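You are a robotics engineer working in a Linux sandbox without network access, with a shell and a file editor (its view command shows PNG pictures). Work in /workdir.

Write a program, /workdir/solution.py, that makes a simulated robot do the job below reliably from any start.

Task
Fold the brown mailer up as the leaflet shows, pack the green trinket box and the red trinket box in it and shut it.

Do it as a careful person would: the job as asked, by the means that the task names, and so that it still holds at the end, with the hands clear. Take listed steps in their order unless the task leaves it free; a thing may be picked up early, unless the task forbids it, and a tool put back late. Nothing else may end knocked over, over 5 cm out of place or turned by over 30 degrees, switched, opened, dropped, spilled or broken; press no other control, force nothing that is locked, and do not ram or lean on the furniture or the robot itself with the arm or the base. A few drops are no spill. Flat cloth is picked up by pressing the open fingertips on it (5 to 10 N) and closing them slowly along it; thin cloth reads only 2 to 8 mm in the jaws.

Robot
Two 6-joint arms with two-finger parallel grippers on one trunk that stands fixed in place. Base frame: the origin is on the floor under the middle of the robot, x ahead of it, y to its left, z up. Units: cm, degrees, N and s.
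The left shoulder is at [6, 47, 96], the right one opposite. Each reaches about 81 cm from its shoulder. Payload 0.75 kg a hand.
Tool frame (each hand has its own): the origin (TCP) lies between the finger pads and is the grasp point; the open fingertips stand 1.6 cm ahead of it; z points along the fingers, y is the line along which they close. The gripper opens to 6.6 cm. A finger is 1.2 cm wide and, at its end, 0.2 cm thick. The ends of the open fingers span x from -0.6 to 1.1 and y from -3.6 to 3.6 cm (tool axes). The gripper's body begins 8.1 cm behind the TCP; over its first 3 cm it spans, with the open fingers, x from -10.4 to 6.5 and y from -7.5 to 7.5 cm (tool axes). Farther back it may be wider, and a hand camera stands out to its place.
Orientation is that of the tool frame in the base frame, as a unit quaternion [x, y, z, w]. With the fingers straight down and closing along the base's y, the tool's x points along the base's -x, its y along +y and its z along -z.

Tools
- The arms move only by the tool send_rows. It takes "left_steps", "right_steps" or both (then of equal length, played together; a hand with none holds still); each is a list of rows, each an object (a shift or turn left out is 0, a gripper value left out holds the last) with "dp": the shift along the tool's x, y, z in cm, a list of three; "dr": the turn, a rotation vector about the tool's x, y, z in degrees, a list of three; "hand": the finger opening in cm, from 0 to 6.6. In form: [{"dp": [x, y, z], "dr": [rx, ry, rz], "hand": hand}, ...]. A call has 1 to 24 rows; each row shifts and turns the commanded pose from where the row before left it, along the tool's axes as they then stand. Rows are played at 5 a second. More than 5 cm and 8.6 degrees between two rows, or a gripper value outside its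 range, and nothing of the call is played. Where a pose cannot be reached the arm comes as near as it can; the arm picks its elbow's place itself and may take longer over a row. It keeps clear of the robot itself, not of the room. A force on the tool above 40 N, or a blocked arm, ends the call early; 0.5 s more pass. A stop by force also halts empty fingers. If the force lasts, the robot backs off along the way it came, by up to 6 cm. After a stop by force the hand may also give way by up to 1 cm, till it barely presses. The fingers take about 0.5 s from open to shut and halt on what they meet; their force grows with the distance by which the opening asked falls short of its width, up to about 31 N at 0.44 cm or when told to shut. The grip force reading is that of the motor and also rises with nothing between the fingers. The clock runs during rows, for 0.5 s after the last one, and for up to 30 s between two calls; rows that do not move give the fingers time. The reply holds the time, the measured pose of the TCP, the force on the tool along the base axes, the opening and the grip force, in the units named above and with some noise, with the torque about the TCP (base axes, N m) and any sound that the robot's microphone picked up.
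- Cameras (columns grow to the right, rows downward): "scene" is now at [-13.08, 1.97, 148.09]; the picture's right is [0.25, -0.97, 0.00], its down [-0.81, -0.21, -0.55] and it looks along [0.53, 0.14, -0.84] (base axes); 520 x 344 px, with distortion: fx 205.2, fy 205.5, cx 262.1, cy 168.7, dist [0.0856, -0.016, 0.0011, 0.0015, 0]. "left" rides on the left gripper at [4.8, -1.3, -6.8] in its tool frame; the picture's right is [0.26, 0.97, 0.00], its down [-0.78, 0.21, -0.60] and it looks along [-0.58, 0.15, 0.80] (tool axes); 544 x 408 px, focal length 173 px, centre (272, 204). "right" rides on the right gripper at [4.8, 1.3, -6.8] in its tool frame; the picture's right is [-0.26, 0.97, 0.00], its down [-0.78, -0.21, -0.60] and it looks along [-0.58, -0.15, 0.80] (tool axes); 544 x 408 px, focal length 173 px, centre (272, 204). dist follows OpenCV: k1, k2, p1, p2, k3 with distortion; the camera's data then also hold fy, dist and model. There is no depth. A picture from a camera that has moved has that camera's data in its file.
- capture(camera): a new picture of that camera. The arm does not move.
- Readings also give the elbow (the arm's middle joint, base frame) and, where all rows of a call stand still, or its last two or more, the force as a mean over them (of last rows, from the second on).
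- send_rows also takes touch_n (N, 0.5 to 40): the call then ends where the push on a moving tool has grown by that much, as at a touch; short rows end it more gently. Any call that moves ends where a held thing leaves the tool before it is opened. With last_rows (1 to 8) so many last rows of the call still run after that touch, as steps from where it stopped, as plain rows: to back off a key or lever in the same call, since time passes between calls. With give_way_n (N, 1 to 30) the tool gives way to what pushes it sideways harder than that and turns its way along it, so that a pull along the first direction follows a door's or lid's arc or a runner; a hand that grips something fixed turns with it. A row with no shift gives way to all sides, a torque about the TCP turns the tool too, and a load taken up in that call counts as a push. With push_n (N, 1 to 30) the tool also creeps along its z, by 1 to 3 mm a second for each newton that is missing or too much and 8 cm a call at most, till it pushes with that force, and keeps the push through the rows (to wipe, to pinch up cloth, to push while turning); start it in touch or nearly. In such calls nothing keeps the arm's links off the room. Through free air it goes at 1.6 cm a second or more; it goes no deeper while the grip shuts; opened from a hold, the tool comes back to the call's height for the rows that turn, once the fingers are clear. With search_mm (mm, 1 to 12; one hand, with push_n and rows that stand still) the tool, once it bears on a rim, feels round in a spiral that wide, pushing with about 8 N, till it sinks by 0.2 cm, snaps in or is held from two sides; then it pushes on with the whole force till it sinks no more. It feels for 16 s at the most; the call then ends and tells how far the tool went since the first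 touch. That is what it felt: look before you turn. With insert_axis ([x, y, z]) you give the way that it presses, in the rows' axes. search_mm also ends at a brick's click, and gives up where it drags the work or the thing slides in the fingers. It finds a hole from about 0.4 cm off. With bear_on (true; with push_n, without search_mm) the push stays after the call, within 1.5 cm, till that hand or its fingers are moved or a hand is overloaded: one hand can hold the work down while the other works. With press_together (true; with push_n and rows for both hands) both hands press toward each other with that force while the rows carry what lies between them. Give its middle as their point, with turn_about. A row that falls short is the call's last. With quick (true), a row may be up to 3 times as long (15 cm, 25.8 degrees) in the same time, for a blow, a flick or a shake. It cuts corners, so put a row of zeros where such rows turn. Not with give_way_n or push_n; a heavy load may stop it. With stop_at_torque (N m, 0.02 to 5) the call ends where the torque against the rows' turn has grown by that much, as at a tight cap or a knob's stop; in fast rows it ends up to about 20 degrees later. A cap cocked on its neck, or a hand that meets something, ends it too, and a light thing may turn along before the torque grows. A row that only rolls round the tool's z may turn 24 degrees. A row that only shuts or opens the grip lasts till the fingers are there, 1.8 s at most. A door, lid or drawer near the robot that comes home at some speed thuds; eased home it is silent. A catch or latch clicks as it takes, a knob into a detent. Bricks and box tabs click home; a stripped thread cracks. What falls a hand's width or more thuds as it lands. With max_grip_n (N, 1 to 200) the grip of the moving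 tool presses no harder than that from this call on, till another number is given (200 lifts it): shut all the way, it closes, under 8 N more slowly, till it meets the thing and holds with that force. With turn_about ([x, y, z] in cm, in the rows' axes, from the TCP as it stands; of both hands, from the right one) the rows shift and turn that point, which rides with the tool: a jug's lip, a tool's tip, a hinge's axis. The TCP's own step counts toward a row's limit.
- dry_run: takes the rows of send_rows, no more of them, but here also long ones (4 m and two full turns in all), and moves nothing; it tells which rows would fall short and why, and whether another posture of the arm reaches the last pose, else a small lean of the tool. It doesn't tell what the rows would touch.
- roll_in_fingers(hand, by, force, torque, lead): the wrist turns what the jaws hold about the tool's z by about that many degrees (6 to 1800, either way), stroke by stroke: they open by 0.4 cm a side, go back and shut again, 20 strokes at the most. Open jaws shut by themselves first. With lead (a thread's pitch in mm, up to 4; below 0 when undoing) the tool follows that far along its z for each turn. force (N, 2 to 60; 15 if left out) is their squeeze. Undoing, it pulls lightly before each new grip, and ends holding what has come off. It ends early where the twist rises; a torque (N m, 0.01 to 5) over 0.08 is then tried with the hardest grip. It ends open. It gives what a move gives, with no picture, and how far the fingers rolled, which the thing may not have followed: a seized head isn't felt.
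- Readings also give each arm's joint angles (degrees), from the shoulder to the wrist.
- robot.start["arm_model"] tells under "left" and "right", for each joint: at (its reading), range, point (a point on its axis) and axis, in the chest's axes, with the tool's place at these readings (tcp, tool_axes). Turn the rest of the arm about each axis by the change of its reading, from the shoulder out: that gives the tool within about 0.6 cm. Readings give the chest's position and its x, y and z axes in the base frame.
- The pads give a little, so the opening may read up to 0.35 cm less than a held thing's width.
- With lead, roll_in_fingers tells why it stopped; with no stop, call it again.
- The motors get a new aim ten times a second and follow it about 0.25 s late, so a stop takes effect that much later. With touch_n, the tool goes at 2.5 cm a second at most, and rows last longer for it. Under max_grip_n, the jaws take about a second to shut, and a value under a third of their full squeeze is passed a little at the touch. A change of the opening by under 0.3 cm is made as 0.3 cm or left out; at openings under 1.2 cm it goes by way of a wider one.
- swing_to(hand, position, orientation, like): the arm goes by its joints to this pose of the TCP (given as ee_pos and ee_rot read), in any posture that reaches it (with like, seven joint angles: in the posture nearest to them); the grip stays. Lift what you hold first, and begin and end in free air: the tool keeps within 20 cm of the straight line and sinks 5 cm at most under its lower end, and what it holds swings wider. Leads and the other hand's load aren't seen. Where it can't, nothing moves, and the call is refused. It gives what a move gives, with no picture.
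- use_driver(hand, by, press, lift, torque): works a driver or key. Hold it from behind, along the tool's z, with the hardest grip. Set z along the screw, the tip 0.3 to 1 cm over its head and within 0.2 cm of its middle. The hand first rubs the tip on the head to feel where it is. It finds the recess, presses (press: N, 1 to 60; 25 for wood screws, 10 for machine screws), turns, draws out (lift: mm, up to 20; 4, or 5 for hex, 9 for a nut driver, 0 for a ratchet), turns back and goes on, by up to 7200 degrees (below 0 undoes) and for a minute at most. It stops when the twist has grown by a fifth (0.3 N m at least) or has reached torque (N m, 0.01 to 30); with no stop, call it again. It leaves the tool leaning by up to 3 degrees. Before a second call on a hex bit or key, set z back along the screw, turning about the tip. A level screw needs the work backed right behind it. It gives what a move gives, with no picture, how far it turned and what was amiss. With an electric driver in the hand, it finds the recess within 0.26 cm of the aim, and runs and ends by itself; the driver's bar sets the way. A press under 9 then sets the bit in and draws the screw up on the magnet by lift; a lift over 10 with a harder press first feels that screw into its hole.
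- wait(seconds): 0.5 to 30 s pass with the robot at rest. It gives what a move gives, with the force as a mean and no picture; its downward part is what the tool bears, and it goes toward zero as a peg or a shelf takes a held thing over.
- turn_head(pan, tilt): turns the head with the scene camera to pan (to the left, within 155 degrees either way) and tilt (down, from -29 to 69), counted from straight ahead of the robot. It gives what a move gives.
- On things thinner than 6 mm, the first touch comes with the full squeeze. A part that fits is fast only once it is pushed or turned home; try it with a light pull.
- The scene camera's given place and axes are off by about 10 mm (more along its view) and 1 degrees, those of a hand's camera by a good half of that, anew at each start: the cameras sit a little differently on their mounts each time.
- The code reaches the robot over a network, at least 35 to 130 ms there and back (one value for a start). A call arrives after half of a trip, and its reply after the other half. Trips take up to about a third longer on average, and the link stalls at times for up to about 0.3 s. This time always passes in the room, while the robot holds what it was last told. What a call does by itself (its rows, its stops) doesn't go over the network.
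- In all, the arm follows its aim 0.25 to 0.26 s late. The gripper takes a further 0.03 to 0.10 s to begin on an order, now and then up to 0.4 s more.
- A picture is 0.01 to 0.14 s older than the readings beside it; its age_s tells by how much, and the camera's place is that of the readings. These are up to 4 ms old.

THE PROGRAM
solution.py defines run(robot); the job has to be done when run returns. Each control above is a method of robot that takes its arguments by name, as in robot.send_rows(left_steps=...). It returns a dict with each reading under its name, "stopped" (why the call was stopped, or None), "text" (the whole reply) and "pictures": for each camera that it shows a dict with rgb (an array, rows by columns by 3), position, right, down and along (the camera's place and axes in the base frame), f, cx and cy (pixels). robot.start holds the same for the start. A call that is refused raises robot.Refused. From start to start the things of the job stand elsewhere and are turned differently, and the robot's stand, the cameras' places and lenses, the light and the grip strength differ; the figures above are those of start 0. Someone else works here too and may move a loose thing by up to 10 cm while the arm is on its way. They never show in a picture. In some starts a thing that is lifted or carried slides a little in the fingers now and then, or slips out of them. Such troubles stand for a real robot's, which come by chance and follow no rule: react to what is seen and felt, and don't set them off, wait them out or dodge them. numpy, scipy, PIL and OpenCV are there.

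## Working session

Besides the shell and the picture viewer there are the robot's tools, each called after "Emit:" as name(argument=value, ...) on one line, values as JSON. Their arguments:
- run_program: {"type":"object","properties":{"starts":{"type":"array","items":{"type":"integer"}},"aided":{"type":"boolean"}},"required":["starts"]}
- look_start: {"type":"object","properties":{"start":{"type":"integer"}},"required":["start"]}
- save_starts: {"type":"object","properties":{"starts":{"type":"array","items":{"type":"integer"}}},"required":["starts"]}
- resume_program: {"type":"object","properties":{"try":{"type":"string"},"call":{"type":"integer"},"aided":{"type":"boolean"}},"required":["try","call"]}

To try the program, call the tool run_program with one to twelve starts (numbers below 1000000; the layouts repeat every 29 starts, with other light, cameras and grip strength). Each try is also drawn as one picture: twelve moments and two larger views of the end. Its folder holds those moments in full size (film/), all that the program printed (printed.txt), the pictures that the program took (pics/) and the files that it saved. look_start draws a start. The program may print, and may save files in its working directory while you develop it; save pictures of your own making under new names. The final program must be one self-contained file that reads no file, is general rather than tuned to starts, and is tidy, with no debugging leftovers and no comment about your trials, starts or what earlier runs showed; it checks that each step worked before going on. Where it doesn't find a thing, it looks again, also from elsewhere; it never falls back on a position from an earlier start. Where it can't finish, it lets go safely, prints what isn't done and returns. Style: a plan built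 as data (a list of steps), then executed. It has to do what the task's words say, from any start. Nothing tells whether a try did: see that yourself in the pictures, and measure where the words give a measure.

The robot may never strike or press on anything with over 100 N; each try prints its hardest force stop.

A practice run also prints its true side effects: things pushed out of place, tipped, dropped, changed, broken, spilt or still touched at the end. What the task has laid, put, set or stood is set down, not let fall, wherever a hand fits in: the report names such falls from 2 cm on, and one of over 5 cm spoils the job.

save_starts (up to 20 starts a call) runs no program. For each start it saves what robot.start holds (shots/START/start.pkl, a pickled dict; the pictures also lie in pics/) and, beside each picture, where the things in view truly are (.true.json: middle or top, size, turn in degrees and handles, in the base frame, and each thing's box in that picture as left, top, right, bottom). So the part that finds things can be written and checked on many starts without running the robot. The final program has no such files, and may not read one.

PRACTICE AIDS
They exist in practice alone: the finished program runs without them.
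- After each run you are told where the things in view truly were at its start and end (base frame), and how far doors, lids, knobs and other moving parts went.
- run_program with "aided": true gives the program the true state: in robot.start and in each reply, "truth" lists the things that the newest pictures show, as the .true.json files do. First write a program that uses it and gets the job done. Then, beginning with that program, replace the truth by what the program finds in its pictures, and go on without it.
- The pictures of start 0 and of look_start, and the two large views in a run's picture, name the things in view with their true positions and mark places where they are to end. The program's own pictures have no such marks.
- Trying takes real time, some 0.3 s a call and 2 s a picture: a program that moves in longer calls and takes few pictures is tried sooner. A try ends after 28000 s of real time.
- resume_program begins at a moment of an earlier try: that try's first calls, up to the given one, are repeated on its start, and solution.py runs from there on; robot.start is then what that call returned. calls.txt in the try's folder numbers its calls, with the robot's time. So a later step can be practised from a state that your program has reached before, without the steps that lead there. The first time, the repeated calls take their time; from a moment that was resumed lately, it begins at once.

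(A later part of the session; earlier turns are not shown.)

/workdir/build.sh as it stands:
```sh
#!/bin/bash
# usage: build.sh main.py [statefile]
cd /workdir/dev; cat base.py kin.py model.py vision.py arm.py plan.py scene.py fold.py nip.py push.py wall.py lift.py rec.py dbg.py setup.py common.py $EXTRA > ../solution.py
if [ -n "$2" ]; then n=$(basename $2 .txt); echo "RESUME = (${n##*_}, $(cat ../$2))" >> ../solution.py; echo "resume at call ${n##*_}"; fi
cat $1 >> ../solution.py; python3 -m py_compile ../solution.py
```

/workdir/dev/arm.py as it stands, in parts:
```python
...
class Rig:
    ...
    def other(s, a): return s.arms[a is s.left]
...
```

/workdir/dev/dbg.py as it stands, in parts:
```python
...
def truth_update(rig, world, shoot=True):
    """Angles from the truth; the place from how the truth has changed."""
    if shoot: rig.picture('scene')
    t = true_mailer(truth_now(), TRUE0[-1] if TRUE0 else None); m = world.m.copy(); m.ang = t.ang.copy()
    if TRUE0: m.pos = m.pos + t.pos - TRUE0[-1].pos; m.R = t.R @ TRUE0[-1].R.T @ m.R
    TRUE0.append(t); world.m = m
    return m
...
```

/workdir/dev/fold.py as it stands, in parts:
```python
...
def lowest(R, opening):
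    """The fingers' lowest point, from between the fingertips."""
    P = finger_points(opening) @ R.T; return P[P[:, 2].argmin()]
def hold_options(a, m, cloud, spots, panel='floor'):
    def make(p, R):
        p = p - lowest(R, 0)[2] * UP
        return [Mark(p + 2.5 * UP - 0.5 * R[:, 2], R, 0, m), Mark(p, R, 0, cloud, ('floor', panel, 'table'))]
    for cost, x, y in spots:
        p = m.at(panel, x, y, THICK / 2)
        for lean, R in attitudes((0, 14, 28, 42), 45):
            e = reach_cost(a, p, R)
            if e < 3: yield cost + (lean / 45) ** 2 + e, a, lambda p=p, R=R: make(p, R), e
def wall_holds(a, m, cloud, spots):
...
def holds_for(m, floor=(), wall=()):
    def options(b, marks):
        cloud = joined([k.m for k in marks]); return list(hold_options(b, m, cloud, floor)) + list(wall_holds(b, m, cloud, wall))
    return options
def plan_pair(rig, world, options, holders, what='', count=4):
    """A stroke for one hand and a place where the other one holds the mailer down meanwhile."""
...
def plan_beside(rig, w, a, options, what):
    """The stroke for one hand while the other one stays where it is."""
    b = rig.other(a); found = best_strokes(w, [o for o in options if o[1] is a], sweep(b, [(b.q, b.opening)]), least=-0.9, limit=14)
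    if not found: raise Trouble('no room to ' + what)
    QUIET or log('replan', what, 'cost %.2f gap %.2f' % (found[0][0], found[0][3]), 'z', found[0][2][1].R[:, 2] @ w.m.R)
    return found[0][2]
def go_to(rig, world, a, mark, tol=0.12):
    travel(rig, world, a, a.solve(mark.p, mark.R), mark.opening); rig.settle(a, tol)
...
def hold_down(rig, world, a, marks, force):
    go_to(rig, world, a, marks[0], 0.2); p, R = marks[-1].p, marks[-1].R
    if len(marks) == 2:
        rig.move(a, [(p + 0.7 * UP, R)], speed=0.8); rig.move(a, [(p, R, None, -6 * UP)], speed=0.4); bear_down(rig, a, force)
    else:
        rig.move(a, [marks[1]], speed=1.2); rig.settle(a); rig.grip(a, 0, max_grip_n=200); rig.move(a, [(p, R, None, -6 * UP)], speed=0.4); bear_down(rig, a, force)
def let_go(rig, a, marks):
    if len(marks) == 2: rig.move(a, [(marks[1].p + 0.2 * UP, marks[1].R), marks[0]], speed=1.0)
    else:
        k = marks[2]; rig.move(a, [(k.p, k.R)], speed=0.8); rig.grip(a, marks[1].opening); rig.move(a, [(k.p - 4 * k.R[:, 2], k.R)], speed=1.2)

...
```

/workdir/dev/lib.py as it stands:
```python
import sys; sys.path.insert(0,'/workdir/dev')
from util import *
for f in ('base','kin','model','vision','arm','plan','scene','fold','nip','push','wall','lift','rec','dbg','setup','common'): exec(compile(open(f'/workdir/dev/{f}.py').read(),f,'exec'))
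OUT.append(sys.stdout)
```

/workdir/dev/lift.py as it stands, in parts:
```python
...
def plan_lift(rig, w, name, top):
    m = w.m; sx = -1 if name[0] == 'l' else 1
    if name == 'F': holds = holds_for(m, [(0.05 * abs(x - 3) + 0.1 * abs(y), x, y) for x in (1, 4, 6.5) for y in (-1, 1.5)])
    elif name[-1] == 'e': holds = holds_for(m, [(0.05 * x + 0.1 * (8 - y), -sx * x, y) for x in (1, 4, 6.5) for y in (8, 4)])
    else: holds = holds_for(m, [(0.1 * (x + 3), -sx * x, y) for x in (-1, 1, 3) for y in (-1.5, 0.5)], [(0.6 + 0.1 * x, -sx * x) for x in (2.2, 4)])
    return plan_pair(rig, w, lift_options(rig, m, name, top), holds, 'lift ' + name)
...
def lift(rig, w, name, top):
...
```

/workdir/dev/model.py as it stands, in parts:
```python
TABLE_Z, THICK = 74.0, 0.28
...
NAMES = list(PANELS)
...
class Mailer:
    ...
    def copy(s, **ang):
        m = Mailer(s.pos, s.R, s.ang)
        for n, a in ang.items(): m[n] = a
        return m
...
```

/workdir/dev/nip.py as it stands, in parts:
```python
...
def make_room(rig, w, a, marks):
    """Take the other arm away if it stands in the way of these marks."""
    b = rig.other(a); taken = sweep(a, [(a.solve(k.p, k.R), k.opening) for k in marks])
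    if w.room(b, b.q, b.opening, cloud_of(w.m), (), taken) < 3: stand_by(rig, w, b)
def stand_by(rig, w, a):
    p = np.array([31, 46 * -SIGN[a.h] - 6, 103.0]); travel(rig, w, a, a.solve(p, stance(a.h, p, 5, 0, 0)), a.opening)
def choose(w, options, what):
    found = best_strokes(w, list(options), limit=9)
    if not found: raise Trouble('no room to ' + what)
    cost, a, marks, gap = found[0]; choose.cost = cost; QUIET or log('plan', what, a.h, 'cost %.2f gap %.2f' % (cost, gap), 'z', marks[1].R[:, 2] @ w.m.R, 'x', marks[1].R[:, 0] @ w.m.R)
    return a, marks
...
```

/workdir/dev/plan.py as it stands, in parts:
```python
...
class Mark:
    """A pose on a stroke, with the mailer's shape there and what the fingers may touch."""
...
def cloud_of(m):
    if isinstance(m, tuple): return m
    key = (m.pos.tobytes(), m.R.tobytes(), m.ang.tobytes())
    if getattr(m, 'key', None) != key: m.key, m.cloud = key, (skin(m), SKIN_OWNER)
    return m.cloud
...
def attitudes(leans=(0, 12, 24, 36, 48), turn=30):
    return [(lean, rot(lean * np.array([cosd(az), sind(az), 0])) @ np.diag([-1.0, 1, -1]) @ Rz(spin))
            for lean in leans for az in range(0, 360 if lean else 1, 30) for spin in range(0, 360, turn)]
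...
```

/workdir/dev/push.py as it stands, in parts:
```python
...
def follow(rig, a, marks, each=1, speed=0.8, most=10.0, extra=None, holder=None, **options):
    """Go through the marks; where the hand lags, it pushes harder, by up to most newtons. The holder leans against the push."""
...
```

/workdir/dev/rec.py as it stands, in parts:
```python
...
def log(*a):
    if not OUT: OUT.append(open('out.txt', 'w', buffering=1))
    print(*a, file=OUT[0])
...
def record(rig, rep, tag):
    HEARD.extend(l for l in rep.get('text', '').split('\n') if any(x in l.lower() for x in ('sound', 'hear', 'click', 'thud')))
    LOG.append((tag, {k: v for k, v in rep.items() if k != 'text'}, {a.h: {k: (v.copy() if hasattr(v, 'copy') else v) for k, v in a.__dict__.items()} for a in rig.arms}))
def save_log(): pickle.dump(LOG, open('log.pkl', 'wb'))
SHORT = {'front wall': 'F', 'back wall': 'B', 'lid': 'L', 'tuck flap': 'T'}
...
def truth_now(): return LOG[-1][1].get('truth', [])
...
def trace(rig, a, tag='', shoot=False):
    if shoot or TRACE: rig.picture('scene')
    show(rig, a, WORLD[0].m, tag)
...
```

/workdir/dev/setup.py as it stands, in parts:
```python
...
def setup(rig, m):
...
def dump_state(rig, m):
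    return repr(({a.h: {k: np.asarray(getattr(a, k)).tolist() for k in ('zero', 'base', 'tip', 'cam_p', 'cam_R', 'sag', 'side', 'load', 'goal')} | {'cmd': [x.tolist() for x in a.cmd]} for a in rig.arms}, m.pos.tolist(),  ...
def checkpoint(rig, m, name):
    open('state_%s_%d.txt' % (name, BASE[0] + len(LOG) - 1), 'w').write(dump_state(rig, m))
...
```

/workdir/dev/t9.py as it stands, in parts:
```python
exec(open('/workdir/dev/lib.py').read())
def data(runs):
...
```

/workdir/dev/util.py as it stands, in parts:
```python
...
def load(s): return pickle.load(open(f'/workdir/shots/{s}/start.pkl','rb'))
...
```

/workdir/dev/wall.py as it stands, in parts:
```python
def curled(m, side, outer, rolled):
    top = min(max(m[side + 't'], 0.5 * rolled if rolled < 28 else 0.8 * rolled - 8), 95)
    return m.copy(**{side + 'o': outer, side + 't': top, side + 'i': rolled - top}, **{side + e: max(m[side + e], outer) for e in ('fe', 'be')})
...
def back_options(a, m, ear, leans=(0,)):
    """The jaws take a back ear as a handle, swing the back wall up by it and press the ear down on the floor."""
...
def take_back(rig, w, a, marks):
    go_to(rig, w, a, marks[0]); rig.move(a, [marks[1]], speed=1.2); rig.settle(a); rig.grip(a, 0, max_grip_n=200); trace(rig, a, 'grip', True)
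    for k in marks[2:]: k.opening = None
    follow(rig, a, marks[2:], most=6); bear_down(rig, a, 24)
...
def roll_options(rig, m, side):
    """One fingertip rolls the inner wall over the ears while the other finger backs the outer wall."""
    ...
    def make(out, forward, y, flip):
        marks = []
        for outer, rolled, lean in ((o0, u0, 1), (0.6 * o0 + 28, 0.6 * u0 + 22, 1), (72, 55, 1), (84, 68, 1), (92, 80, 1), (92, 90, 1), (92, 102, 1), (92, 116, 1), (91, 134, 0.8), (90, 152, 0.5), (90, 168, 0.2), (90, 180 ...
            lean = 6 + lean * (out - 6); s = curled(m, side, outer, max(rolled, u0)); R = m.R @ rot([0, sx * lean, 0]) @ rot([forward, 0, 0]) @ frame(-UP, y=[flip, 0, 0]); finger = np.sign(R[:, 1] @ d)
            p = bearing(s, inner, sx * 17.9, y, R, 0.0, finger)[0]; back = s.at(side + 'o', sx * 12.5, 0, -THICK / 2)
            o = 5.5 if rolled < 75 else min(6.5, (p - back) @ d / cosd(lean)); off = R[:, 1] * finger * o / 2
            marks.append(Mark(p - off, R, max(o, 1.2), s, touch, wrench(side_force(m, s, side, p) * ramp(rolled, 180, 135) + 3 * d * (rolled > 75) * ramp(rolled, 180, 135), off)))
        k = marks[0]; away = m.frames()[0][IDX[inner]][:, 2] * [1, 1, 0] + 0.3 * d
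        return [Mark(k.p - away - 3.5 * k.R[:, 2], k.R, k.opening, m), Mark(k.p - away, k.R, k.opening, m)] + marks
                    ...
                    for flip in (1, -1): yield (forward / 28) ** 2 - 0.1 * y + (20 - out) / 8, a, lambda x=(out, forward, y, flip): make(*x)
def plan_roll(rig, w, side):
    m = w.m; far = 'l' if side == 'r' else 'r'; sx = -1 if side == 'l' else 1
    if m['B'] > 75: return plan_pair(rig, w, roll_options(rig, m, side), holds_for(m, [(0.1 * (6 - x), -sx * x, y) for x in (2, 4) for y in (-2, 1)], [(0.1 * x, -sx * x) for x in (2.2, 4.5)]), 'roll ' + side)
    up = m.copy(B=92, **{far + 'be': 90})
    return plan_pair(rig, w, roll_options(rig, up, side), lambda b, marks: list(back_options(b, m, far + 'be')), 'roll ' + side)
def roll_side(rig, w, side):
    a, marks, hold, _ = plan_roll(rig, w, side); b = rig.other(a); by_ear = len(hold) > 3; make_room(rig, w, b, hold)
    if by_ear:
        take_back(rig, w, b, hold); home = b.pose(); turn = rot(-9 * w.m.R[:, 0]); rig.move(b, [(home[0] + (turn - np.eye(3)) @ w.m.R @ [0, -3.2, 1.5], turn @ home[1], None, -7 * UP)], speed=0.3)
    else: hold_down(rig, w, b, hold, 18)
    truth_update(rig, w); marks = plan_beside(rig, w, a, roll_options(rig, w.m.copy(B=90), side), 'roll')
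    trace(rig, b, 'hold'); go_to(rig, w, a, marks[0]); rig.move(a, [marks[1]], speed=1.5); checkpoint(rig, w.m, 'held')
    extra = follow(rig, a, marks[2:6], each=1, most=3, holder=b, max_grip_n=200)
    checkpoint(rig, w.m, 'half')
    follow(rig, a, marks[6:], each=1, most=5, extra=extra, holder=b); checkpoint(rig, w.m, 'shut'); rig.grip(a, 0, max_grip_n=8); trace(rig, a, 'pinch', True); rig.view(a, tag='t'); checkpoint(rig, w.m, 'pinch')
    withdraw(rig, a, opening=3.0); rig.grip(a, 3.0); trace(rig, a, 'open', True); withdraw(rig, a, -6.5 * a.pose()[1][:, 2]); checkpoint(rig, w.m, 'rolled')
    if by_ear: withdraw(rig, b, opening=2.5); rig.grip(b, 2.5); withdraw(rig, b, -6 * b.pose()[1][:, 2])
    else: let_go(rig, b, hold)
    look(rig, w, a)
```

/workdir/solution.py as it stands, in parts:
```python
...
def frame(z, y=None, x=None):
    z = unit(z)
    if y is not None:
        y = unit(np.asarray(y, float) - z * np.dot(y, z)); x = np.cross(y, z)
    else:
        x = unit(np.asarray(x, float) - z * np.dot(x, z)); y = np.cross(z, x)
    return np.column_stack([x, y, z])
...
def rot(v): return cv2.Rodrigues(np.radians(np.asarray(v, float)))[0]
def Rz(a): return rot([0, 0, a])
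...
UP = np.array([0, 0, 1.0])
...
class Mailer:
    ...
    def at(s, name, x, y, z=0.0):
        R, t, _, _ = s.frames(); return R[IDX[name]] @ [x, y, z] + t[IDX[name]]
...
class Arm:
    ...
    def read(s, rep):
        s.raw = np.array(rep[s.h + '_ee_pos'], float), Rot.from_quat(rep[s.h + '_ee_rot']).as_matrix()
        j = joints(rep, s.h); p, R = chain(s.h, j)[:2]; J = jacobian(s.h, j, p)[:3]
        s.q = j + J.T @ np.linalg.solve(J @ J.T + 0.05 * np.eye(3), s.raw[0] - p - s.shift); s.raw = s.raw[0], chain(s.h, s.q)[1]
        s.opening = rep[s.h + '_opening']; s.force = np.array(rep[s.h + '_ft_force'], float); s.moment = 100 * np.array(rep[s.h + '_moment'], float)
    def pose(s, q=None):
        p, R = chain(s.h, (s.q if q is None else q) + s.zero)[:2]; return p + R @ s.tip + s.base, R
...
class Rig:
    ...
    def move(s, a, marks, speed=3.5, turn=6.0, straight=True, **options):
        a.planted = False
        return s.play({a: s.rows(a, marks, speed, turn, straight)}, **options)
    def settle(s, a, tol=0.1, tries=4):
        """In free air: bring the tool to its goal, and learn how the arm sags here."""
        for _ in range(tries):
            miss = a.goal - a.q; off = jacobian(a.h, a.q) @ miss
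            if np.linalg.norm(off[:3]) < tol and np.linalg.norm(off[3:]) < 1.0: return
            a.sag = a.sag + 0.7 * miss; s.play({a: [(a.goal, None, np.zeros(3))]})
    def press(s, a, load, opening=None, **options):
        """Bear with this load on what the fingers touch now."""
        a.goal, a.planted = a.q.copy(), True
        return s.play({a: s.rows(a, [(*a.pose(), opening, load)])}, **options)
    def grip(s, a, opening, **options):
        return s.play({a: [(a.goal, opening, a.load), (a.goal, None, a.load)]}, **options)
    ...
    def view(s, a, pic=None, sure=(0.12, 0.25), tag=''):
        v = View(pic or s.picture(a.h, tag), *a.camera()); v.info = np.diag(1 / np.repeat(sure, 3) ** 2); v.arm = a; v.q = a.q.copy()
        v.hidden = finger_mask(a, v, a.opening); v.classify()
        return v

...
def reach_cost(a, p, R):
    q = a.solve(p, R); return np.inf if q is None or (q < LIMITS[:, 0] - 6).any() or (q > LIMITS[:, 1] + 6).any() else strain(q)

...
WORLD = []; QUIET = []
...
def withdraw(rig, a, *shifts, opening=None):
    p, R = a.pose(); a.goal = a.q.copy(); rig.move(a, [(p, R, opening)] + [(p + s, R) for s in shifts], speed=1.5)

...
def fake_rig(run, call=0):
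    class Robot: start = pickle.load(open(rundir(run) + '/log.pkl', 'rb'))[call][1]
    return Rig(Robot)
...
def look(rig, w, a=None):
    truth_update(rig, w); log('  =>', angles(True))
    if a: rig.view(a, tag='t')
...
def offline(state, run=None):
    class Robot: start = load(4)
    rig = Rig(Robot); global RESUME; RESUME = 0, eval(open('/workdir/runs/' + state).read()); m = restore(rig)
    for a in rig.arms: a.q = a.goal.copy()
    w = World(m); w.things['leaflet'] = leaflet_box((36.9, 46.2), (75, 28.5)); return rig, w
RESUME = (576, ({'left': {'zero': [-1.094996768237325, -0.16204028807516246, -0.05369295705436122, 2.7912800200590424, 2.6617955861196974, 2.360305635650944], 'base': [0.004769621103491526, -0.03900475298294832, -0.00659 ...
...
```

View /workdir/view/a.png

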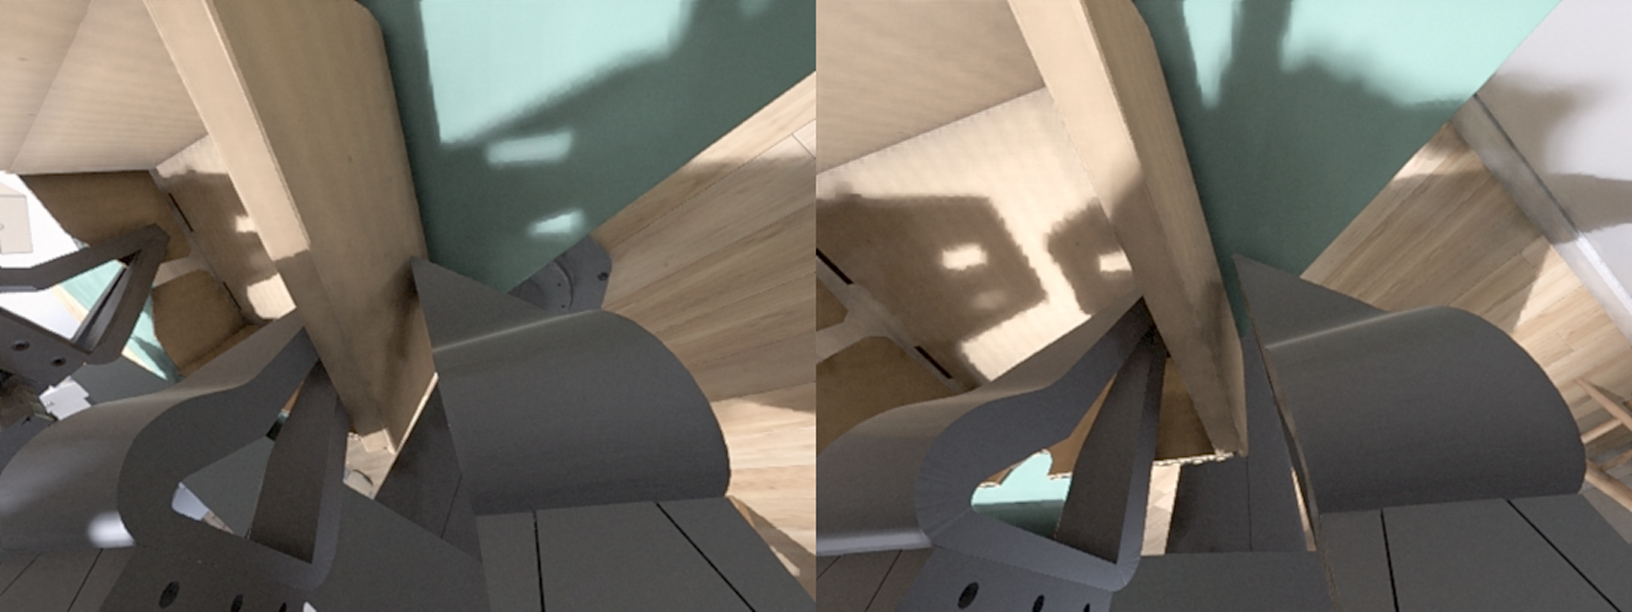

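```bash
cd /workdir && cat > mk.py <<'E'
# usage: mk.py RUN CALL  -> runs/RUN/state_x_CALL.txt from the log
import sys
exec(open('/workdir/dev/lib.py').read())
run, call = sys.argv[1], int(sys.argv[2]); d = '/workdir/runs/' + run; L = pickle.load(open(d + '/log.pkl', 'rb'))
import re
src = open(d + '/solution.py').read(); mt = re.search(r'^RESUME = \((\d+),', src, re.M); base = int(mt.group(1)) if mt else 0
arms = L[call - base][2]; fs = sorted(glob.glob(d + '/state_*.txt'), key=lambda f: abs(int(f[:-4].split('_')[-1]) - call))
mm = arms.get('m') or eval(open(fs[0]).read())[1:]
st = ({h: {k: np.asarray(arms[h][k]).tolist() for k in ('zero', 'base', 'tip', 'cam_p', 'cam_R', 'sag', 'side', 'load', 'goal', 'planted')} | {'cmd': [x.tolist() for x in arms[h]['cmd']]} for h in ('left', 'right')}, *mm)
open(d + '/state_x_%d.txt' % call, 'w').write(repr(st))
E
python3 - <<'E'
s=open('/workdir/dev/rec.py').read()
s=s.replace("for a in rig.arms}))\ndef save_log","for a in rig.arms} | ({'m': (WORLD[0].m.pos.tolist(), WORLD[0].m.R.tolist(), WORLD[0].m.ang.tolist())} if WORLD else {})))\ndef save_log")
open('/workdir/dev/rec.py','w').write(s)
s=open('/workdir/dev/setup.py').read()
s=s.replace("'load', 'goal')}","'load', 'goal', 'planted')}")
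open('/workdir/dev/setup.py','w').write(s)
E
python3 mk.py 040_start4 604
cat > dev/e16.py <<'E'
def main(rig, w):
    a, b = rig.right, rig.left; e = w.m.R[:, 1]
    def tr(tag): trace(rig, a, tag, True); T = {t['name'][13:]: t for t in truth_now()}; log('      ', [T['right ' + n]['now'] for n in ('outer wall', 'wall top', 'inner wall') if 'right ' + n in T])
    rig.press(a, 0 * UP, 3.5); tr('open'); p, R = a.pose(); withdraw(rig, a, 6 * UP); tr('up')
    withdraw(rig, b, opening=2.5); rig.grip(b, 2.5); withdraw(rig, b, -7 * b.pose()[1][:, 2]); tr('free'); look(rig, w, a); checkpoint(rig, w.m, 'r')
    R = Rz(90) @ R; R = rot(5 * e) @ w.m.R @ rot([8, 0, 0]) @ frame(-UP, y=[0, np.sign(R[:, 1] @ e), 0])
    R = min((w.m.R @ rot([8, 0, 0]) @ frame(-UP, y=[0, f, 0]) for f in (1, -1)), key=lambda R: reach_cost(a, p, R))
    p = w.m.at('floor', 7.85, 0, 5.6); rig.move(a, [(p + 2 * UP, R, 0)]); rig.settle(a); rig.move(a, [(p, R, 0, -3 * UP)], speed=0.4); tr('touch')
    for f in (8, 14, 20, 28): rig.press(a, -f * UP); tr('press %d' % f)
    rig.view(a, tag='t'); withdraw(rig, a, 3 * UP); tr('off'); look(rig, w, a); checkpoint(rig, w.m, 'pressed')
E
./build.sh e16.py runs/040_start4/state_x_604.txt
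```

```text
resume at call 604
```

Emit:
resume_program(try="040_start4", call=604, aided=true)

```text
start 4: the program ran to its end; ended at 611 s after 31 calls; force stops 0; side effects: none; picture: runs/041_start4/film.png
truly, at the start (base frame, cm): brown mailer middle [36.8, 13.6, 74.1], turned -76.0 degrees; green trinket box middle [57.3, -11.4, 75.7], turned 76.0 degrees; brown mailer inside top [37.2, 13.7, 74.3], turned -76.0 degrees; red trinket box middle [59.2, -4.3, 75.7], turned 76.0 degrees; brown mailer front wall middle [28.8, 11.6, 74.1], turned to 0.0 degrees (shut 90.0, open 0.0); brown mailer left front ear middle [26.4, 21.8, 74.1], turned to -0.0 degrees (shut 90.0, open 0.0); brown mailer left outer wall middle [34.2, 24.3, 74.1], turned to -0.0 degrees (shut 90.0, open 0.0); brown mailer left wall top middle [33.5, 27.2, 74.1], turned to 0.0 degrees (shut 90.0, open 0.0); brown mailer left inner wall middle [32.8, 30.0, 74.1], turned to 0.0 degrees (shut 90.0, open 0.0); brown mailer back wall middle [44.9, 15.6, 74.1], turned to -0.0 degrees (shut 90.0, open 0.0); brown mailer left back ear middle [42.3, 25.7, 74.1], turned to 0.0 degrees (shut 90.0, open 0.0); brown mailer right front ear middle [31.4, 1.5, 74.1], turned to -0.0 degrees (shut 90.0, open 0.0); brown mailer right outer wall middle [39.5, 2.9, 74.1], turned to -0.0 degrees (shut 90.0, open 0.0); brown mailer right wall top middle [40.2, 0.0, 74.1], turned to 0.0 degrees (shut 90.0, open 0.0); brown mailer right back ear middle [47.3, 5.4, 74.1], turned to 0.0 degrees (shut 90.0, open 0.0); brown mailer lid middle [52.8, 17.5, 74.1], turned to -0.0 degrees (shut 90.0, open 0.0)
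truly, at the end (base frame, cm): brown mailer middle [37.2, 4.3, 74.1], turned -84.0 degrees; green trinket box middle [57.3, -11.4, 75.7], turned 76.0 degrees; brown mailer inside top [37.6, 4.4, 74.3], turned -84.0 degrees; red trinket box middle [59.2, -4.3, 75.7], turned 76.0 degrees; brown mailer right wall top middle [38.0, -3.6, 79.5], turned to 77.3 degrees (shut 90.0, open 0.0); brown mailer right lid wing middle [45.1, -4.1, 85.0], turned to 1.1 degrees (shut 90.0, open 0.0); brown mailer left front ear middle [33.2, 12.0, 76.8], turned to 89.7 degrees (shut 90.0, open 0.0); brown mailer right inner wall middle [38.0, -3.3, 77.0], turned to 101.7 degrees (shut 90.0, open 0.0); brown mailer right outer wall middle [38.0, -4.0, 76.8], turned to 89.6 degrees (shut 90.0, open 0.0); brown mailer left back ear middle [40.0, 12.7, 77.0], turned to 88.1 degrees (shut 90.0, open 0.0); brown mailer left lid wing middle [43.4, 14.1, 85.0], turned to 0.2 degrees (shut 90.0, open 0.0); brown mailer right back ear middle [41.5, -3.3, 77.0], turned to 89.9 degrees (shut 90.0, open 0.0); brown mailer left outer wall middle [36.2, 15.3, 74.2], turned to 0.7 degrees (shut 90.0, open 0.0); brown mailer left wall top middle [35.9, 18.3, 74.2], turned to 0.0 degrees (shut 90.0, open 0.0); brown mailer lid middle [44.2, 5.0, 84.9], turned to 0.0 degrees (shut 90.0, open 0.0); brown mailer front wall middle [31.5, 3.8, 76.8], turned to 87.5 degrees (shut 90.0, open 0.0)
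truly, parts that move: brown mailer front wall turns from 90 (shut) to 0 (open) degrees: 0 at the start, 0 to 88 on the way, 87.5 at the end; brown mailer left front ear turns from 90 (shut) to 0 (open) degrees: -0 at the start, -0 to 89.8 on the way, 89.7 at the end; brown mailer left outer wall turns from 90 (shut) to 0 (open) degrees: -0 at the start, -0 to 2.1 on the way, 0.7 at the end; brown mailer left wall top turns from 90 (shut) to 0 (open) degrees: 0 at the start, 0 to 0 on the way, 0 at the end; brown mailer left inner wall turns from 90 (shut) to 0 (open) degrees: 0 at the start, 0 to 0 on the way, -0 at the end; brown mailer back wall turns from 90 (shut) to 0 (open) degrees: -0 at the start, -0 to 86.6 on the way, 82.7 at the end; brown mailer left back ear turns from 90 (shut) to 0 (open) degrees: 0 at the start, 0 to 89.3 on the way, 88.1 at the end; brown mailer right front ear turns from 90 (shut) to 0 (open) degrees: -0 at the start, -0 to 89.5 on the way, 89.5 at the end
```

```bash
cd /workdir && cat runs/041_start4/out.txt | cut -c1-220
```

```text
open r607 [7.6 -0.4 1.9] e[0 1 1] F[4 -4 1] o3.5 g0 B=85 F=88 lbe=89 lfe=90 rbe=90 ri=102 ro=90 rt=77 |37.3 4.3 -84 t1
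       [89.6, 77.0, 102.0]
up r609 [7.6 -0.3 7.5] e[1 1 -3] F[0 1 -3] o3.5 g0 
       [89.6, 77.2, 101.8]
free r613 [7.6 -0.3 7.7] e[0 1 -2] F[0 0 -3] o3.5 g0 B=83 |37.2 4.3 -84
       [89.6, 77.3, 101.7]
  => B=83 F=88 lbe=88 lfe=90 rbe=90 ri=102 ro=90 rt=77 |37.2 4.3 -84
touch r622 [6.7 0.0 7.4] e[-12 0 17] F[-3 -7 18] o0.0 g24 
       [89.6, 77.3, 101.7]
press 8 r624 [6.7 0.0 7.4] e[0 0 0] F[-1 -6 10] o0.0 g25 
       [89.6, 77.3, 101.7]
press 14 r626 [6.7 0.0 7.4] e[0 0 0] F[-1 -7 13] o0.0 g24 
       [89.6, 77.3, 101.7]
press 20 r628 [6.6 -0.2 7.2] e[-1 -1 -2] F[-6 -3 19] o0.0 g24 
       [89.6, 77.3, 101.7]
press 28 r630 [6.5 -0.4 7.0] e[0 -3 -3] F[-5 -5 22] o0.0 g24 
       [89.6, 77.3, 101.7]
off r633 [8.8 0.9 8.9] e[23 13 -10] F[-1 1 -2] o0.0 g24 rfe=90
       [89.6, 77.3, 101.7]
  => lbe=88 lfe=90 rbe=90 rfe=90 ri=102 ro=90 rt=77 |37.2 4.3 -84
```

```bash
cd /workdir && cat > dev/e16.py <<'E'
def main(rig, w):
    a, b = rig.right, rig.left; e = w.m.R[:, 1]
    def tr(tag): trace(rig, a, tag, True); T = {t['name'][13:]: t for t in truth_now()}; log('      ', [T['right ' + n]['now'] for n in ('outer wall', 'wall top', 'inner wall') if 'right ' + n in T])
    withdraw(rig, b, 8 * UP + 3 * w.m.R[:, 0] * -1); stand_by(rig, w, b); p, R = a.pose(); R = w.m.R @ rot([8, 0, 0]) @ frame(-UP, y=[np.sign(R[:, 1] @ w.m.R[:, 0]), 0, 0])
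    p = w.m.at('floor', 7.75, 0, 5.6); rig.move(a, [(p + 2 * UP, R, 0)]); rig.settle(a); rig.move(a, [(p, R, 0, -3 * UP)], speed=0.4); tr('touch')
    for f in (8, 14, 20, 28): rig.press(a, -f * UP); tr('press %d' % f)
    rig.view(a, tag='t'); withdraw(rig, a, 3 * UP); tr('off'); look(rig, w, a); checkpoint(rig, w.m, 'pressed')
E
ls runs/041_start4/state*; ./build.sh e16.py runs/041_start4/state_r_615.txt
```

```text
runs/041_start4/state_pressed_635.txt
runs/041_start4/state_r_615.txt
resume at call 615
```

Emit:
resume_program(try="041_start4", call=615, aided=true)

```text
start 4: the program ran to its end; ended at 615 s after 20 calls; force stops 0; side effects: none; picture: runs/042_start4/film.png
truly, at the start (base frame, cm): brown mailer middle [36.8, 13.6, 74.1], turned -76.0 degrees; green trinket box middle [57.3, -11.4, 75.7], turned 76.0 degrees; brown mailer inside top [37.2, 13.7, 74.3], turned -76.0 degrees; red trinket box middle [59.2, -4.3, 75.7], turned 76.0 degrees; brown mailer front wall middle [28.8, 11.6, 74.1], turned to 0.0 degrees (shut 90.0, open 0.0); brown mailer left front ear middle [26.4, 21.8, 74.1], turned to -0.0 degrees (shut 90.0, open 0.0); brown mailer left outer wall middle [34.2, 24.3, 74.1], turned to -0.0 degrees (shut 90.0, open 0.0); brown mailer left wall top middle [33.5, 27.2, 74.1], turned to 0.0 degrees (shut 90.0, open 0.0); brown mailer left inner wall middle [32.8, 30.0, 74.1], turned to 0.0 degrees (shut 90.0, open 0.0); brown mailer back wall middle [44.9, 15.6, 74.1], turned to -0.0 degrees (shut 90.0, open 0.0); brown mailer left back ear middle [42.3, 25.7, 74.1], turned to 0.0 degrees (shut 90.0, open 0.0); brown mailer right front ear middle [31.4, 1.5, 74.1], turned to -0.0 degrees (shut 90.0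, open 0.0); brown mailer right outer wall middle [39.5, 2.9, 74.1], turned to -0.0 degrees (shut 90.0, open 0.0); brown mailer right wall top middle [40.2, 0.0, 74.1], turned to 0.0 degrees (shut 90.0, open 0.0); brown mailer right back ear middle [47.3, 5.4, 74.1], turned to 0.0 degrees (shut 90.0, open 0.0); brown mailer lid middle [52.8, 17.5, 74.1], turned to -0.0 degrees (shut 90.0, open 0.0)
truly, at the end (base frame, cm): brown mailer middle [37.3, 4.4, 74.1], turned -84.0 degrees; brown mailer inside top [37.7, 4.4, 74.3], turned -84.0 degrees; brown mailer right wall top middle [38.0, -3.6, 79.5], turned to 82.6 degrees (shut 90.0, open 0.0); brown mailer right inner wall middle [38.0, -3.2, 76.9], turned to 96.6 degrees (shut 90.0, open 0.0); brown mailer right outer wall middle [38.1, -3.9, 76.8], turned to 89.5 degrees (shut 90.0, open 0.0); brown mailer right front ear middle [34.8, -3.9, 76.8], turned to 89.5 degrees (shut 90.0, open 0.0); brown mailer right lid wing middle [44.4, -4.1, 85.0], turned to 1.1 degrees (shut 90.0, open 0.0); brown mailer right back ear middle [41.3, -3.2, 76.8], turned to 89.5 degrees (shut 90.0, open 0.0); brown mailer lid middle [43.5, 5.0, 84.9], turned to 0.0 degrees (shut 90.0, open 0.0); brown mailer front wall middle [31.6, 3.9, 76.8], turned to 88.1 degrees (shut 90.0, open 0.0); brown mailer back wall middle [43.0, 5.0, 76.8], turned to 86.7 degrees (shut 90.0, open 0.0); brown mailer tuck flap middle [44.0, 5.1, 92.7], turned to -0.0 degrees (shut 90.0, open 0.0); brown mailer left front ear middle [33.2, 12.1, 76.8], turned to 89.7 degrees (shut 90.0, open 0.0); brown mailer left back ear middle [39.8, 12.8, 76.8], turned to 87.9 degrees (shut 90.0, open 0.0); brown mailer left lid wing middle [42.6, 14.1, 85.0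], turned to 0.2 degrees (shut 90.0, open 0.0); brown mailer left outer wall middle [36.2, 15.4, 74.2], turned to 0.6 degrees (shut 90.0, open 0.0)
truly, parts that move: brown mailer front wall turns from 90 (shut) to 0 (open) degrees: 0 at the start, 0 to 88.1 on the way, 88.1 at the end; brown mailer left front ear turns from 90 (shut) to 0 (open) degrees: -0 at the start, -0 to 89.8 on the way, 89.7 at the end; brown mailer left outer wall turns from 90 (shut) to 0 (open) degrees: -0 at the start, -0 to 0.9 on the way, 0.6 at the end; brown mailer left wall top turns from 90 (shut) to 0 (open) degrees: 0 at the start, 0 to 0 on the way, 0 at the end; brown mailer left inner wall turns from 90 (shut) to 0 (open) degrees: 0 at the start, 0 to 0 on the way, -0 at the end; brown mailer back wall turns from 90 (shut) to 0 (open) degrees: -0 at the start, -0 to 86.7 on the way, 86.7 at the end; brown mailer left back ear turns from 90 (shut) to 0 (open) degrees: 0 at the start, 0 to 89.2 on the way, 87.9 at the end; brown mailer right front ear turns from 90 (shut) to 0 (open) degrees: -0 at the start, -0 to 90 on the way, 89.5 at the end
```

```bash
cd /workdir && cat runs/042_start4/out.txt | cut -c1-220
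```

```text
touch r622 [7.8 0.1 5.7] e[1 1 0] F[2 -3 6] o0.0 g25 B=83 F=88 lbe=88 lfe=90 rbe=90 rfe=90 ri=102 ro=90 rt=77 |37.2 4.3 -84
       [89.6, 77.1, 101.9]
press 8 r624 [7.8 0.1 5.7] e[0 0 0] F[2 -2 6] o0.0 g24 
       [89.6, 77.3, 101.7]
press 14 r626 [7.8 0.1 5.7] e[0 0 0] F[2 -3 12] o0.0 g24 ri=100 rt=79
       [89.5, 78.9, 100.2]
press 20 r628 [7.8 0.1 5.7] e[0 0 0] F[2 -2 18] o0.0 g24 ri=99 rt=80 heard: click, click
       [89.5, 80.4, 98.7]
press 28 r630 [7.7 0.1 5.6] e[-1 0 0] F[-4 1 25] o0.0 g24 B=87
       [90.5, 81.0, 98.2]
off r633 [7.8 0.1 8.3] e[1 0 -3] F[0 0 -2] o0.0 g24 ri=97 rt=83
       [89.5, 82.6, 96.6]
  => B=87 F=88 lbe=88 lfe=90 rbe=90 rfe=90 ri=97 ro=90 rt=83 |37.3 4.4 -84
```

```bash
cd /workdir
python3 - <<'E'
import re
s=open('/workdir/dev/fold.py').read()
s=s.replace('''def hold_options(a, m, cloud, spots, panel='floor'):
    def make(p, R):
        p = p - lowest(R, 0)[2] * UP
        return [Mark(p + 2.5 * UP - 0.5 * R[:, 2], R, 0, m), Mark(p, R, 0, cloud, ('floor', panel, 'table'))]
    for cost, x, y in spots:
        p = m.at(panel, x, y, THICK / 2)
        for lean, R in attitudes((0, 14, 28, 42), 45):
            e = reach_cost(a, p, R)
            if e < 3: yield cost + (lean / 45) ** 2 + e, a, lambda p=p, R=R: make(p, R), e''','''def hold_options(a, m, cloud, spots):
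    """The shut fingers bear on the floor, or on the top of a finished side wall."""
    def make(p, R, touch):
        p = p - lowest(R, 0)[2] * UP
        return [Mark(p + 2.5 * UP - 0.5 * R[:, 2], R, 0, m), Mark(p, R, 0, cloud, touch)]
    for cost, x, y in spots:
        on_wall = abs(x) > 7.5; p = m.at('floor', x, y, 5.55 if on_wall else THICK / 2); touch = [n for n in NAMES if n[0] == 'lr'[x > 0] and n[1] != 'w'] if on_wall else ('floor', 'B', 'table')
        for lean, R in attitudes((0, 14, 28) if on_wall else (0, 14, 28, 42), 45):
            e = reach_cost(a, p, R)
            if e < 3: yield cost + (lean / (30 if on_wall else 45)) ** 2 + e, a, lambda p=p, R=R, touch=touch: make(p, R, touch), e''')
open('/workdir/dev/fold.py','w').write(s)
s=open('/workdir/dev/lift.py').read()
s=s.replace("""    else: holds = holds_for(m, [(0.1 * (x + 3), -sx * x, y) for x in (-1, 1, 3) for y in (-1.5, 0.5)]""","""    elif m['lr'[sx < 0] + 'i'] > 80: holds = holds_for(m, [(0.1 * abs(y), -sx * 7.9, y) for y in (0, -2)] + [(0.3, -sx * x, -0.5) for x in (0, 3)])
    else: holds = holds_for(m, [(0.1 * (x + 3), -sx * x, y) for x in (-1, 1, 3) for y in (-1.5, 0.5)]""")
open('/workdir/dev/lift.py','w').write(s)
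s=open('/workdir/dev/wall.py').read()
a=s.index("        for outer, rolled, lean in"); b=s.index("s = curled(m, side, outer, max(rolled, u0))")
s=s[:a]+"""        for outer, rolled, lean in ((o0, u0, out), (0.6 * o0 + 28, 0.6 * u0 + 22, out), (72, 55, out), (84, 68, out), (92, 80, out), (92, 90, out), (92, 102, out), (92, 116, 0.75 * out), (91, 134, 9), (90, 150, 4), (90, 180, 2)):
            """+s[b:]
a=s.index("def plan_roll")
s=s[:a]+'''def plan_roll(rig, w, side):
    m = w.m; far = 'l' if side == 'r' else 'r'; sx = -1 if side == 'l' else 1
    if m[far + 'i'] > 80: return plan_pair(rig, w, roll_options(rig, m, side), holds_for(m, [(0.1 * abs(y), -sx * 7.9, y) for y in (0, -2)]), 'roll ' + side)
    up = m.copy(B=92, **{far + 'be': 90})
    return plan_pair(rig, w, roll_options(rig, up, side), lambda b, marks: list(back_options(b, m, far + 'be')), 'roll ' + side)
def squeeze_home(rig, a, mark, axis):
    """The jaws squeeze the double wall while the hand rocks, so that the tabs creep over the floor into their slots."""
    rig.press(a, 0 * UP, 0, max_grip_n=200); trace(rig, a, 'squeeze', True); p = np.r_[mark.p[:2], a.pose()[0][2]]
    for swing in (9, 9, 13):
        for lean in (swing, -2):
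            rig.move(a, [(p, rot(lean * axis) @ mark.R, None, -3 * UP)], turn=2.5); trace(rig, a, 'rock %d' % lean, True)
        if a.opening < 1.05: break
def roll_side(rig, w, side):
    a, marks, hold, _ = plan_roll(rig, w, side); b = rig.other(a); by_ear = len(hold) > 3; make_room(rig, w, b, hold); sx = -1 if side == 'l' else 1
    if by_ear:
        take_back(rig, w, b, hold); home = b.pose(); turn = rot(-9 * w.m.R[:, 0]); rig.move(b, [(home[0] + (turn - np.eye(3)) @ w.m.R @ [0, -3.2, 1.5], turn @ home[1], None, -7 * UP)], speed=0.3)
    else: hold_down(rig, w, b, hold, 18)
    truth_update(rig, w); marks = plan_beside(rig, w, a, roll_options(rig, w.m.copy(B=max(w.m['B'], 87)), side), 'roll')
    trace(rig, b, 'hold'); go_to(rig, w, a, marks[0]); rig.move(a, [marks[1]], speed=1.5); checkpoint(rig, w.m, 'held')
    extra = follow(rig, a, marks[2:6], each=1, most=3, holder=b, max_grip_n=200)
    follow(rig, a, marks[6:-1], each=1, most=5, extra=extra, holder=b); squeeze_home(rig, a, marks[-1], sx * w.m.R[:, 1])
    withdraw(rig, a, opening=3.2); rig.grip(a, 3.2); trace(rig, a, 'open', True); withdraw(rig, a, -6.5 * a.pose()[1][:, 2])
    if by_ear: withdraw(rig, b, opening=2.5); rig.grip(b, 2.5); withdraw(rig, b, -6 * b.pose()[1][:, 2])
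    else: let_go(rig, b, hold)
    look(rig, w, a)
def seat(rig, w, side):
    """The shut fingers press the top of a rolled wall down till its tabs click."""
    m = w.m; sx = -1 if side == 'l' else 1
    a, marks = choose(w, [o for a in rig.arms for o in hold_options(a, m, cloud_of(m), [(0, sx * 7.8, 0)])], 'seat'); make_room(rig, w, a, marks)
    hold_down(rig, w, a, marks, 18); trace(rig, a, 'seat', True); rig.press(a, -27 * UP); trace(rig, a, 'seat', True); let_go(rig, a, marks); look(rig, w, a)
'''
open('/workdir/dev/wall.py','w').write(s)
E
cat > dev/e15.py <<'E'
def main(rig, w):
    for i in range(4):
        if w.m['lo'] > 30: break
        lift(rig, w, 'li', 82); checkpoint(rig, w.m, 'li')
    roll_side(rig, w, 'l'); checkpoint(rig, w.m, 'rolled'); seat(rig, w, 'l'); checkpoint(rig, w.m, 'box')
E
ls runs/042_start4/state*; ./build.sh e15.py runs/042_start4/state_pressed_635.txt
```

```text
runs/042_start4/state_pressed_635.txt
resume at call 635
```

Emit:
resume_program(try="042_start4", call=635, aided=true)

```text
start 4: the program ran to its end; ended at 751 s after 132 calls; force stops 3, the hardest at 43 N; side effects: none; picture: runs/043_start4/film.png
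truly, at the start (base frame, cm): brown mailer middle [36.8, 13.6, 74.1], turned -76.0 degrees; green trinket box middle [57.3, -11.4, 75.7], turned 76.0 degrees; brown mailer inside top [37.2, 13.7, 74.3], turned -76.0 degrees; red trinket box middle [59.2, -4.3, 75.7], turned 76.0 degrees; brown mailer front wall middle [28.8, 11.6, 74.1], turned to 0.0 degrees (shut 90.0, open 0.0); brown mailer left front ear middle [26.4, 21.8, 74.1], turned to -0.0 degrees (shut 90.0, open 0.0); brown mailer left outer wall middle [34.2, 24.3, 74.1], turned to -0.0 degrees (shut 90.0, open 0.0); brown mailer left wall top middle [33.5, 27.2, 74.1], turned to 0.0 degrees (shut 90.0, open 0.0); brown mailer left inner wall middle [32.8, 30.0, 74.1], turned to 0.0 degrees (shut 90.0, open 0.0); brown mailer back wall middle [44.9, 15.6, 74.1], turned to -0.0 degrees (shut 90.0, open 0.0); brown mailer left back ear middle [42.3, 25.7, 74.1], turned to 0.0 degrees (shut 90.0, open 0.0); brown mailer right front ear middle [31.4, 1.5, 74.1], turned to -0.0 degrees (shut 90.0, open 0.0); brown mailer right outer wall middle [39.5, 2.9, 74.1], turned to -0.0 degrees (shut 90.0, open 0.0); brown mailer right wall top middle [40.2, 0.0, 74.1], turned to 0.0 degrees (shut 90.0, open 0.0); brown mailer right back ear middle [47.3, 5.4, 74.1], turned to 0.0 degrees (shut 90.0, open 0.0); brown mailer lid middle [52.8, 17.5, 74.1], turned to -0.0 degrees (shut 90.0, open 0.0)
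truly, at the end (base frame, cm): brown mailer middle [39.5, 0.1, 74.1], turned -73.0 degrees; green trinket box middle [57.3, -11.4, 75.7], turned 76.0 degrees; brown mailer inside top [39.9, 0.2, 74.3], turned -73.0 degrees; red trinket box middle [59.2, -4.3, 75.7], turned 76.0 degrees; brown mailer left lid wing middle [43.0, 10.7, 85.0], turned to -1.5 degrees (shut 90.0, open 0.0); brown mailer left front ear middle [34.2, 6.8, 76.7], turned to 92.3 degrees (shut 90.0, open 0.0); brown mailer left back ear middle [40.4, 8.8, 76.8], turned to 87.7 degrees (shut 90.0, open 0.0); brown mailer left inner wall middle [35.2, 14.5, 78.4], turned to 4.9 degrees (shut 90.0, open 0.0); brown mailer left outer wall middle [36.4, 10.6, 74.8], turned to 15.1 degrees (shut 90.0, open 0.0); brown mailer left wall top middle [35.6, 13.2, 75.8], turned to 42.8 degrees (shut 90.0, open 0.0); brown mailer lid middle [45.5, 1.9, 84.9], turned to -1.4 degrees (shut 90.0, open 0.0); brown mailer front wall middle [34.1, -1.5, 76.8], turned to 89.1 degrees (shut 90.0, open 0.0); brown mailer back wall middle [45.0, 1.8, 76.8], turned to 87.3 degrees (shut 90.0, open 0.0); brown mailer tuck flap middle [46.1, 2.1, 92.7], turned to -0.0 degrees (shut 90.0, open 0.0); brown mailer right wall top middle [41.8, -7.6, 79.5], turned to 85.1 degrees (shut 90.0, open 0.0); brown mailer right inner wall middle [41.7, -7.2, 76.9], turned to 94.1 degrees (shut 90.0, open 0.0)
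truly, parts that move: brown mailer front wall turns from 90 (shut) to 0 (open) degrees: 0 at the start, 0 to 89.1 on the way, 89.1 at the end; brown mailer left front ear turns from 90 (shut) to 0 (open) degrees: -0 at the start, -0 to 116.9 on the way, 92.3 at the end; brown mailer left outer wall turns from 90 (shut) to 0 (open) degrees: -0 at the start, -0 to 91.5 on the way, 15.1 at the end; brown mailer left wall top turns from 90 (shut) to 0 (open) degrees: 0 at the start, 0 to 80.3 on the way, 42.8 at the end; brown mailer left inner wall turns from 90 (shut) to 0 (open) degrees: 0 at the start, -0.1 to 18.6 on the way, 4.9 at the end; brown mailer back wall turns from 90 (shut) to 0 (open) degrees: -0 at the start, -0 to 87.3 on the way, 87.3 at the end; brown mailer left back ear turns from 90 (shut) to 0 (open) degrees: 0 at the start, 0 to 116.9 on the way, 87.7 at the end; brown mailer right front ear turns from 90 (shut) to 0 (open) degrees: -0 at the start, -0 to 90.1 on the way, 89.5 at the end
```

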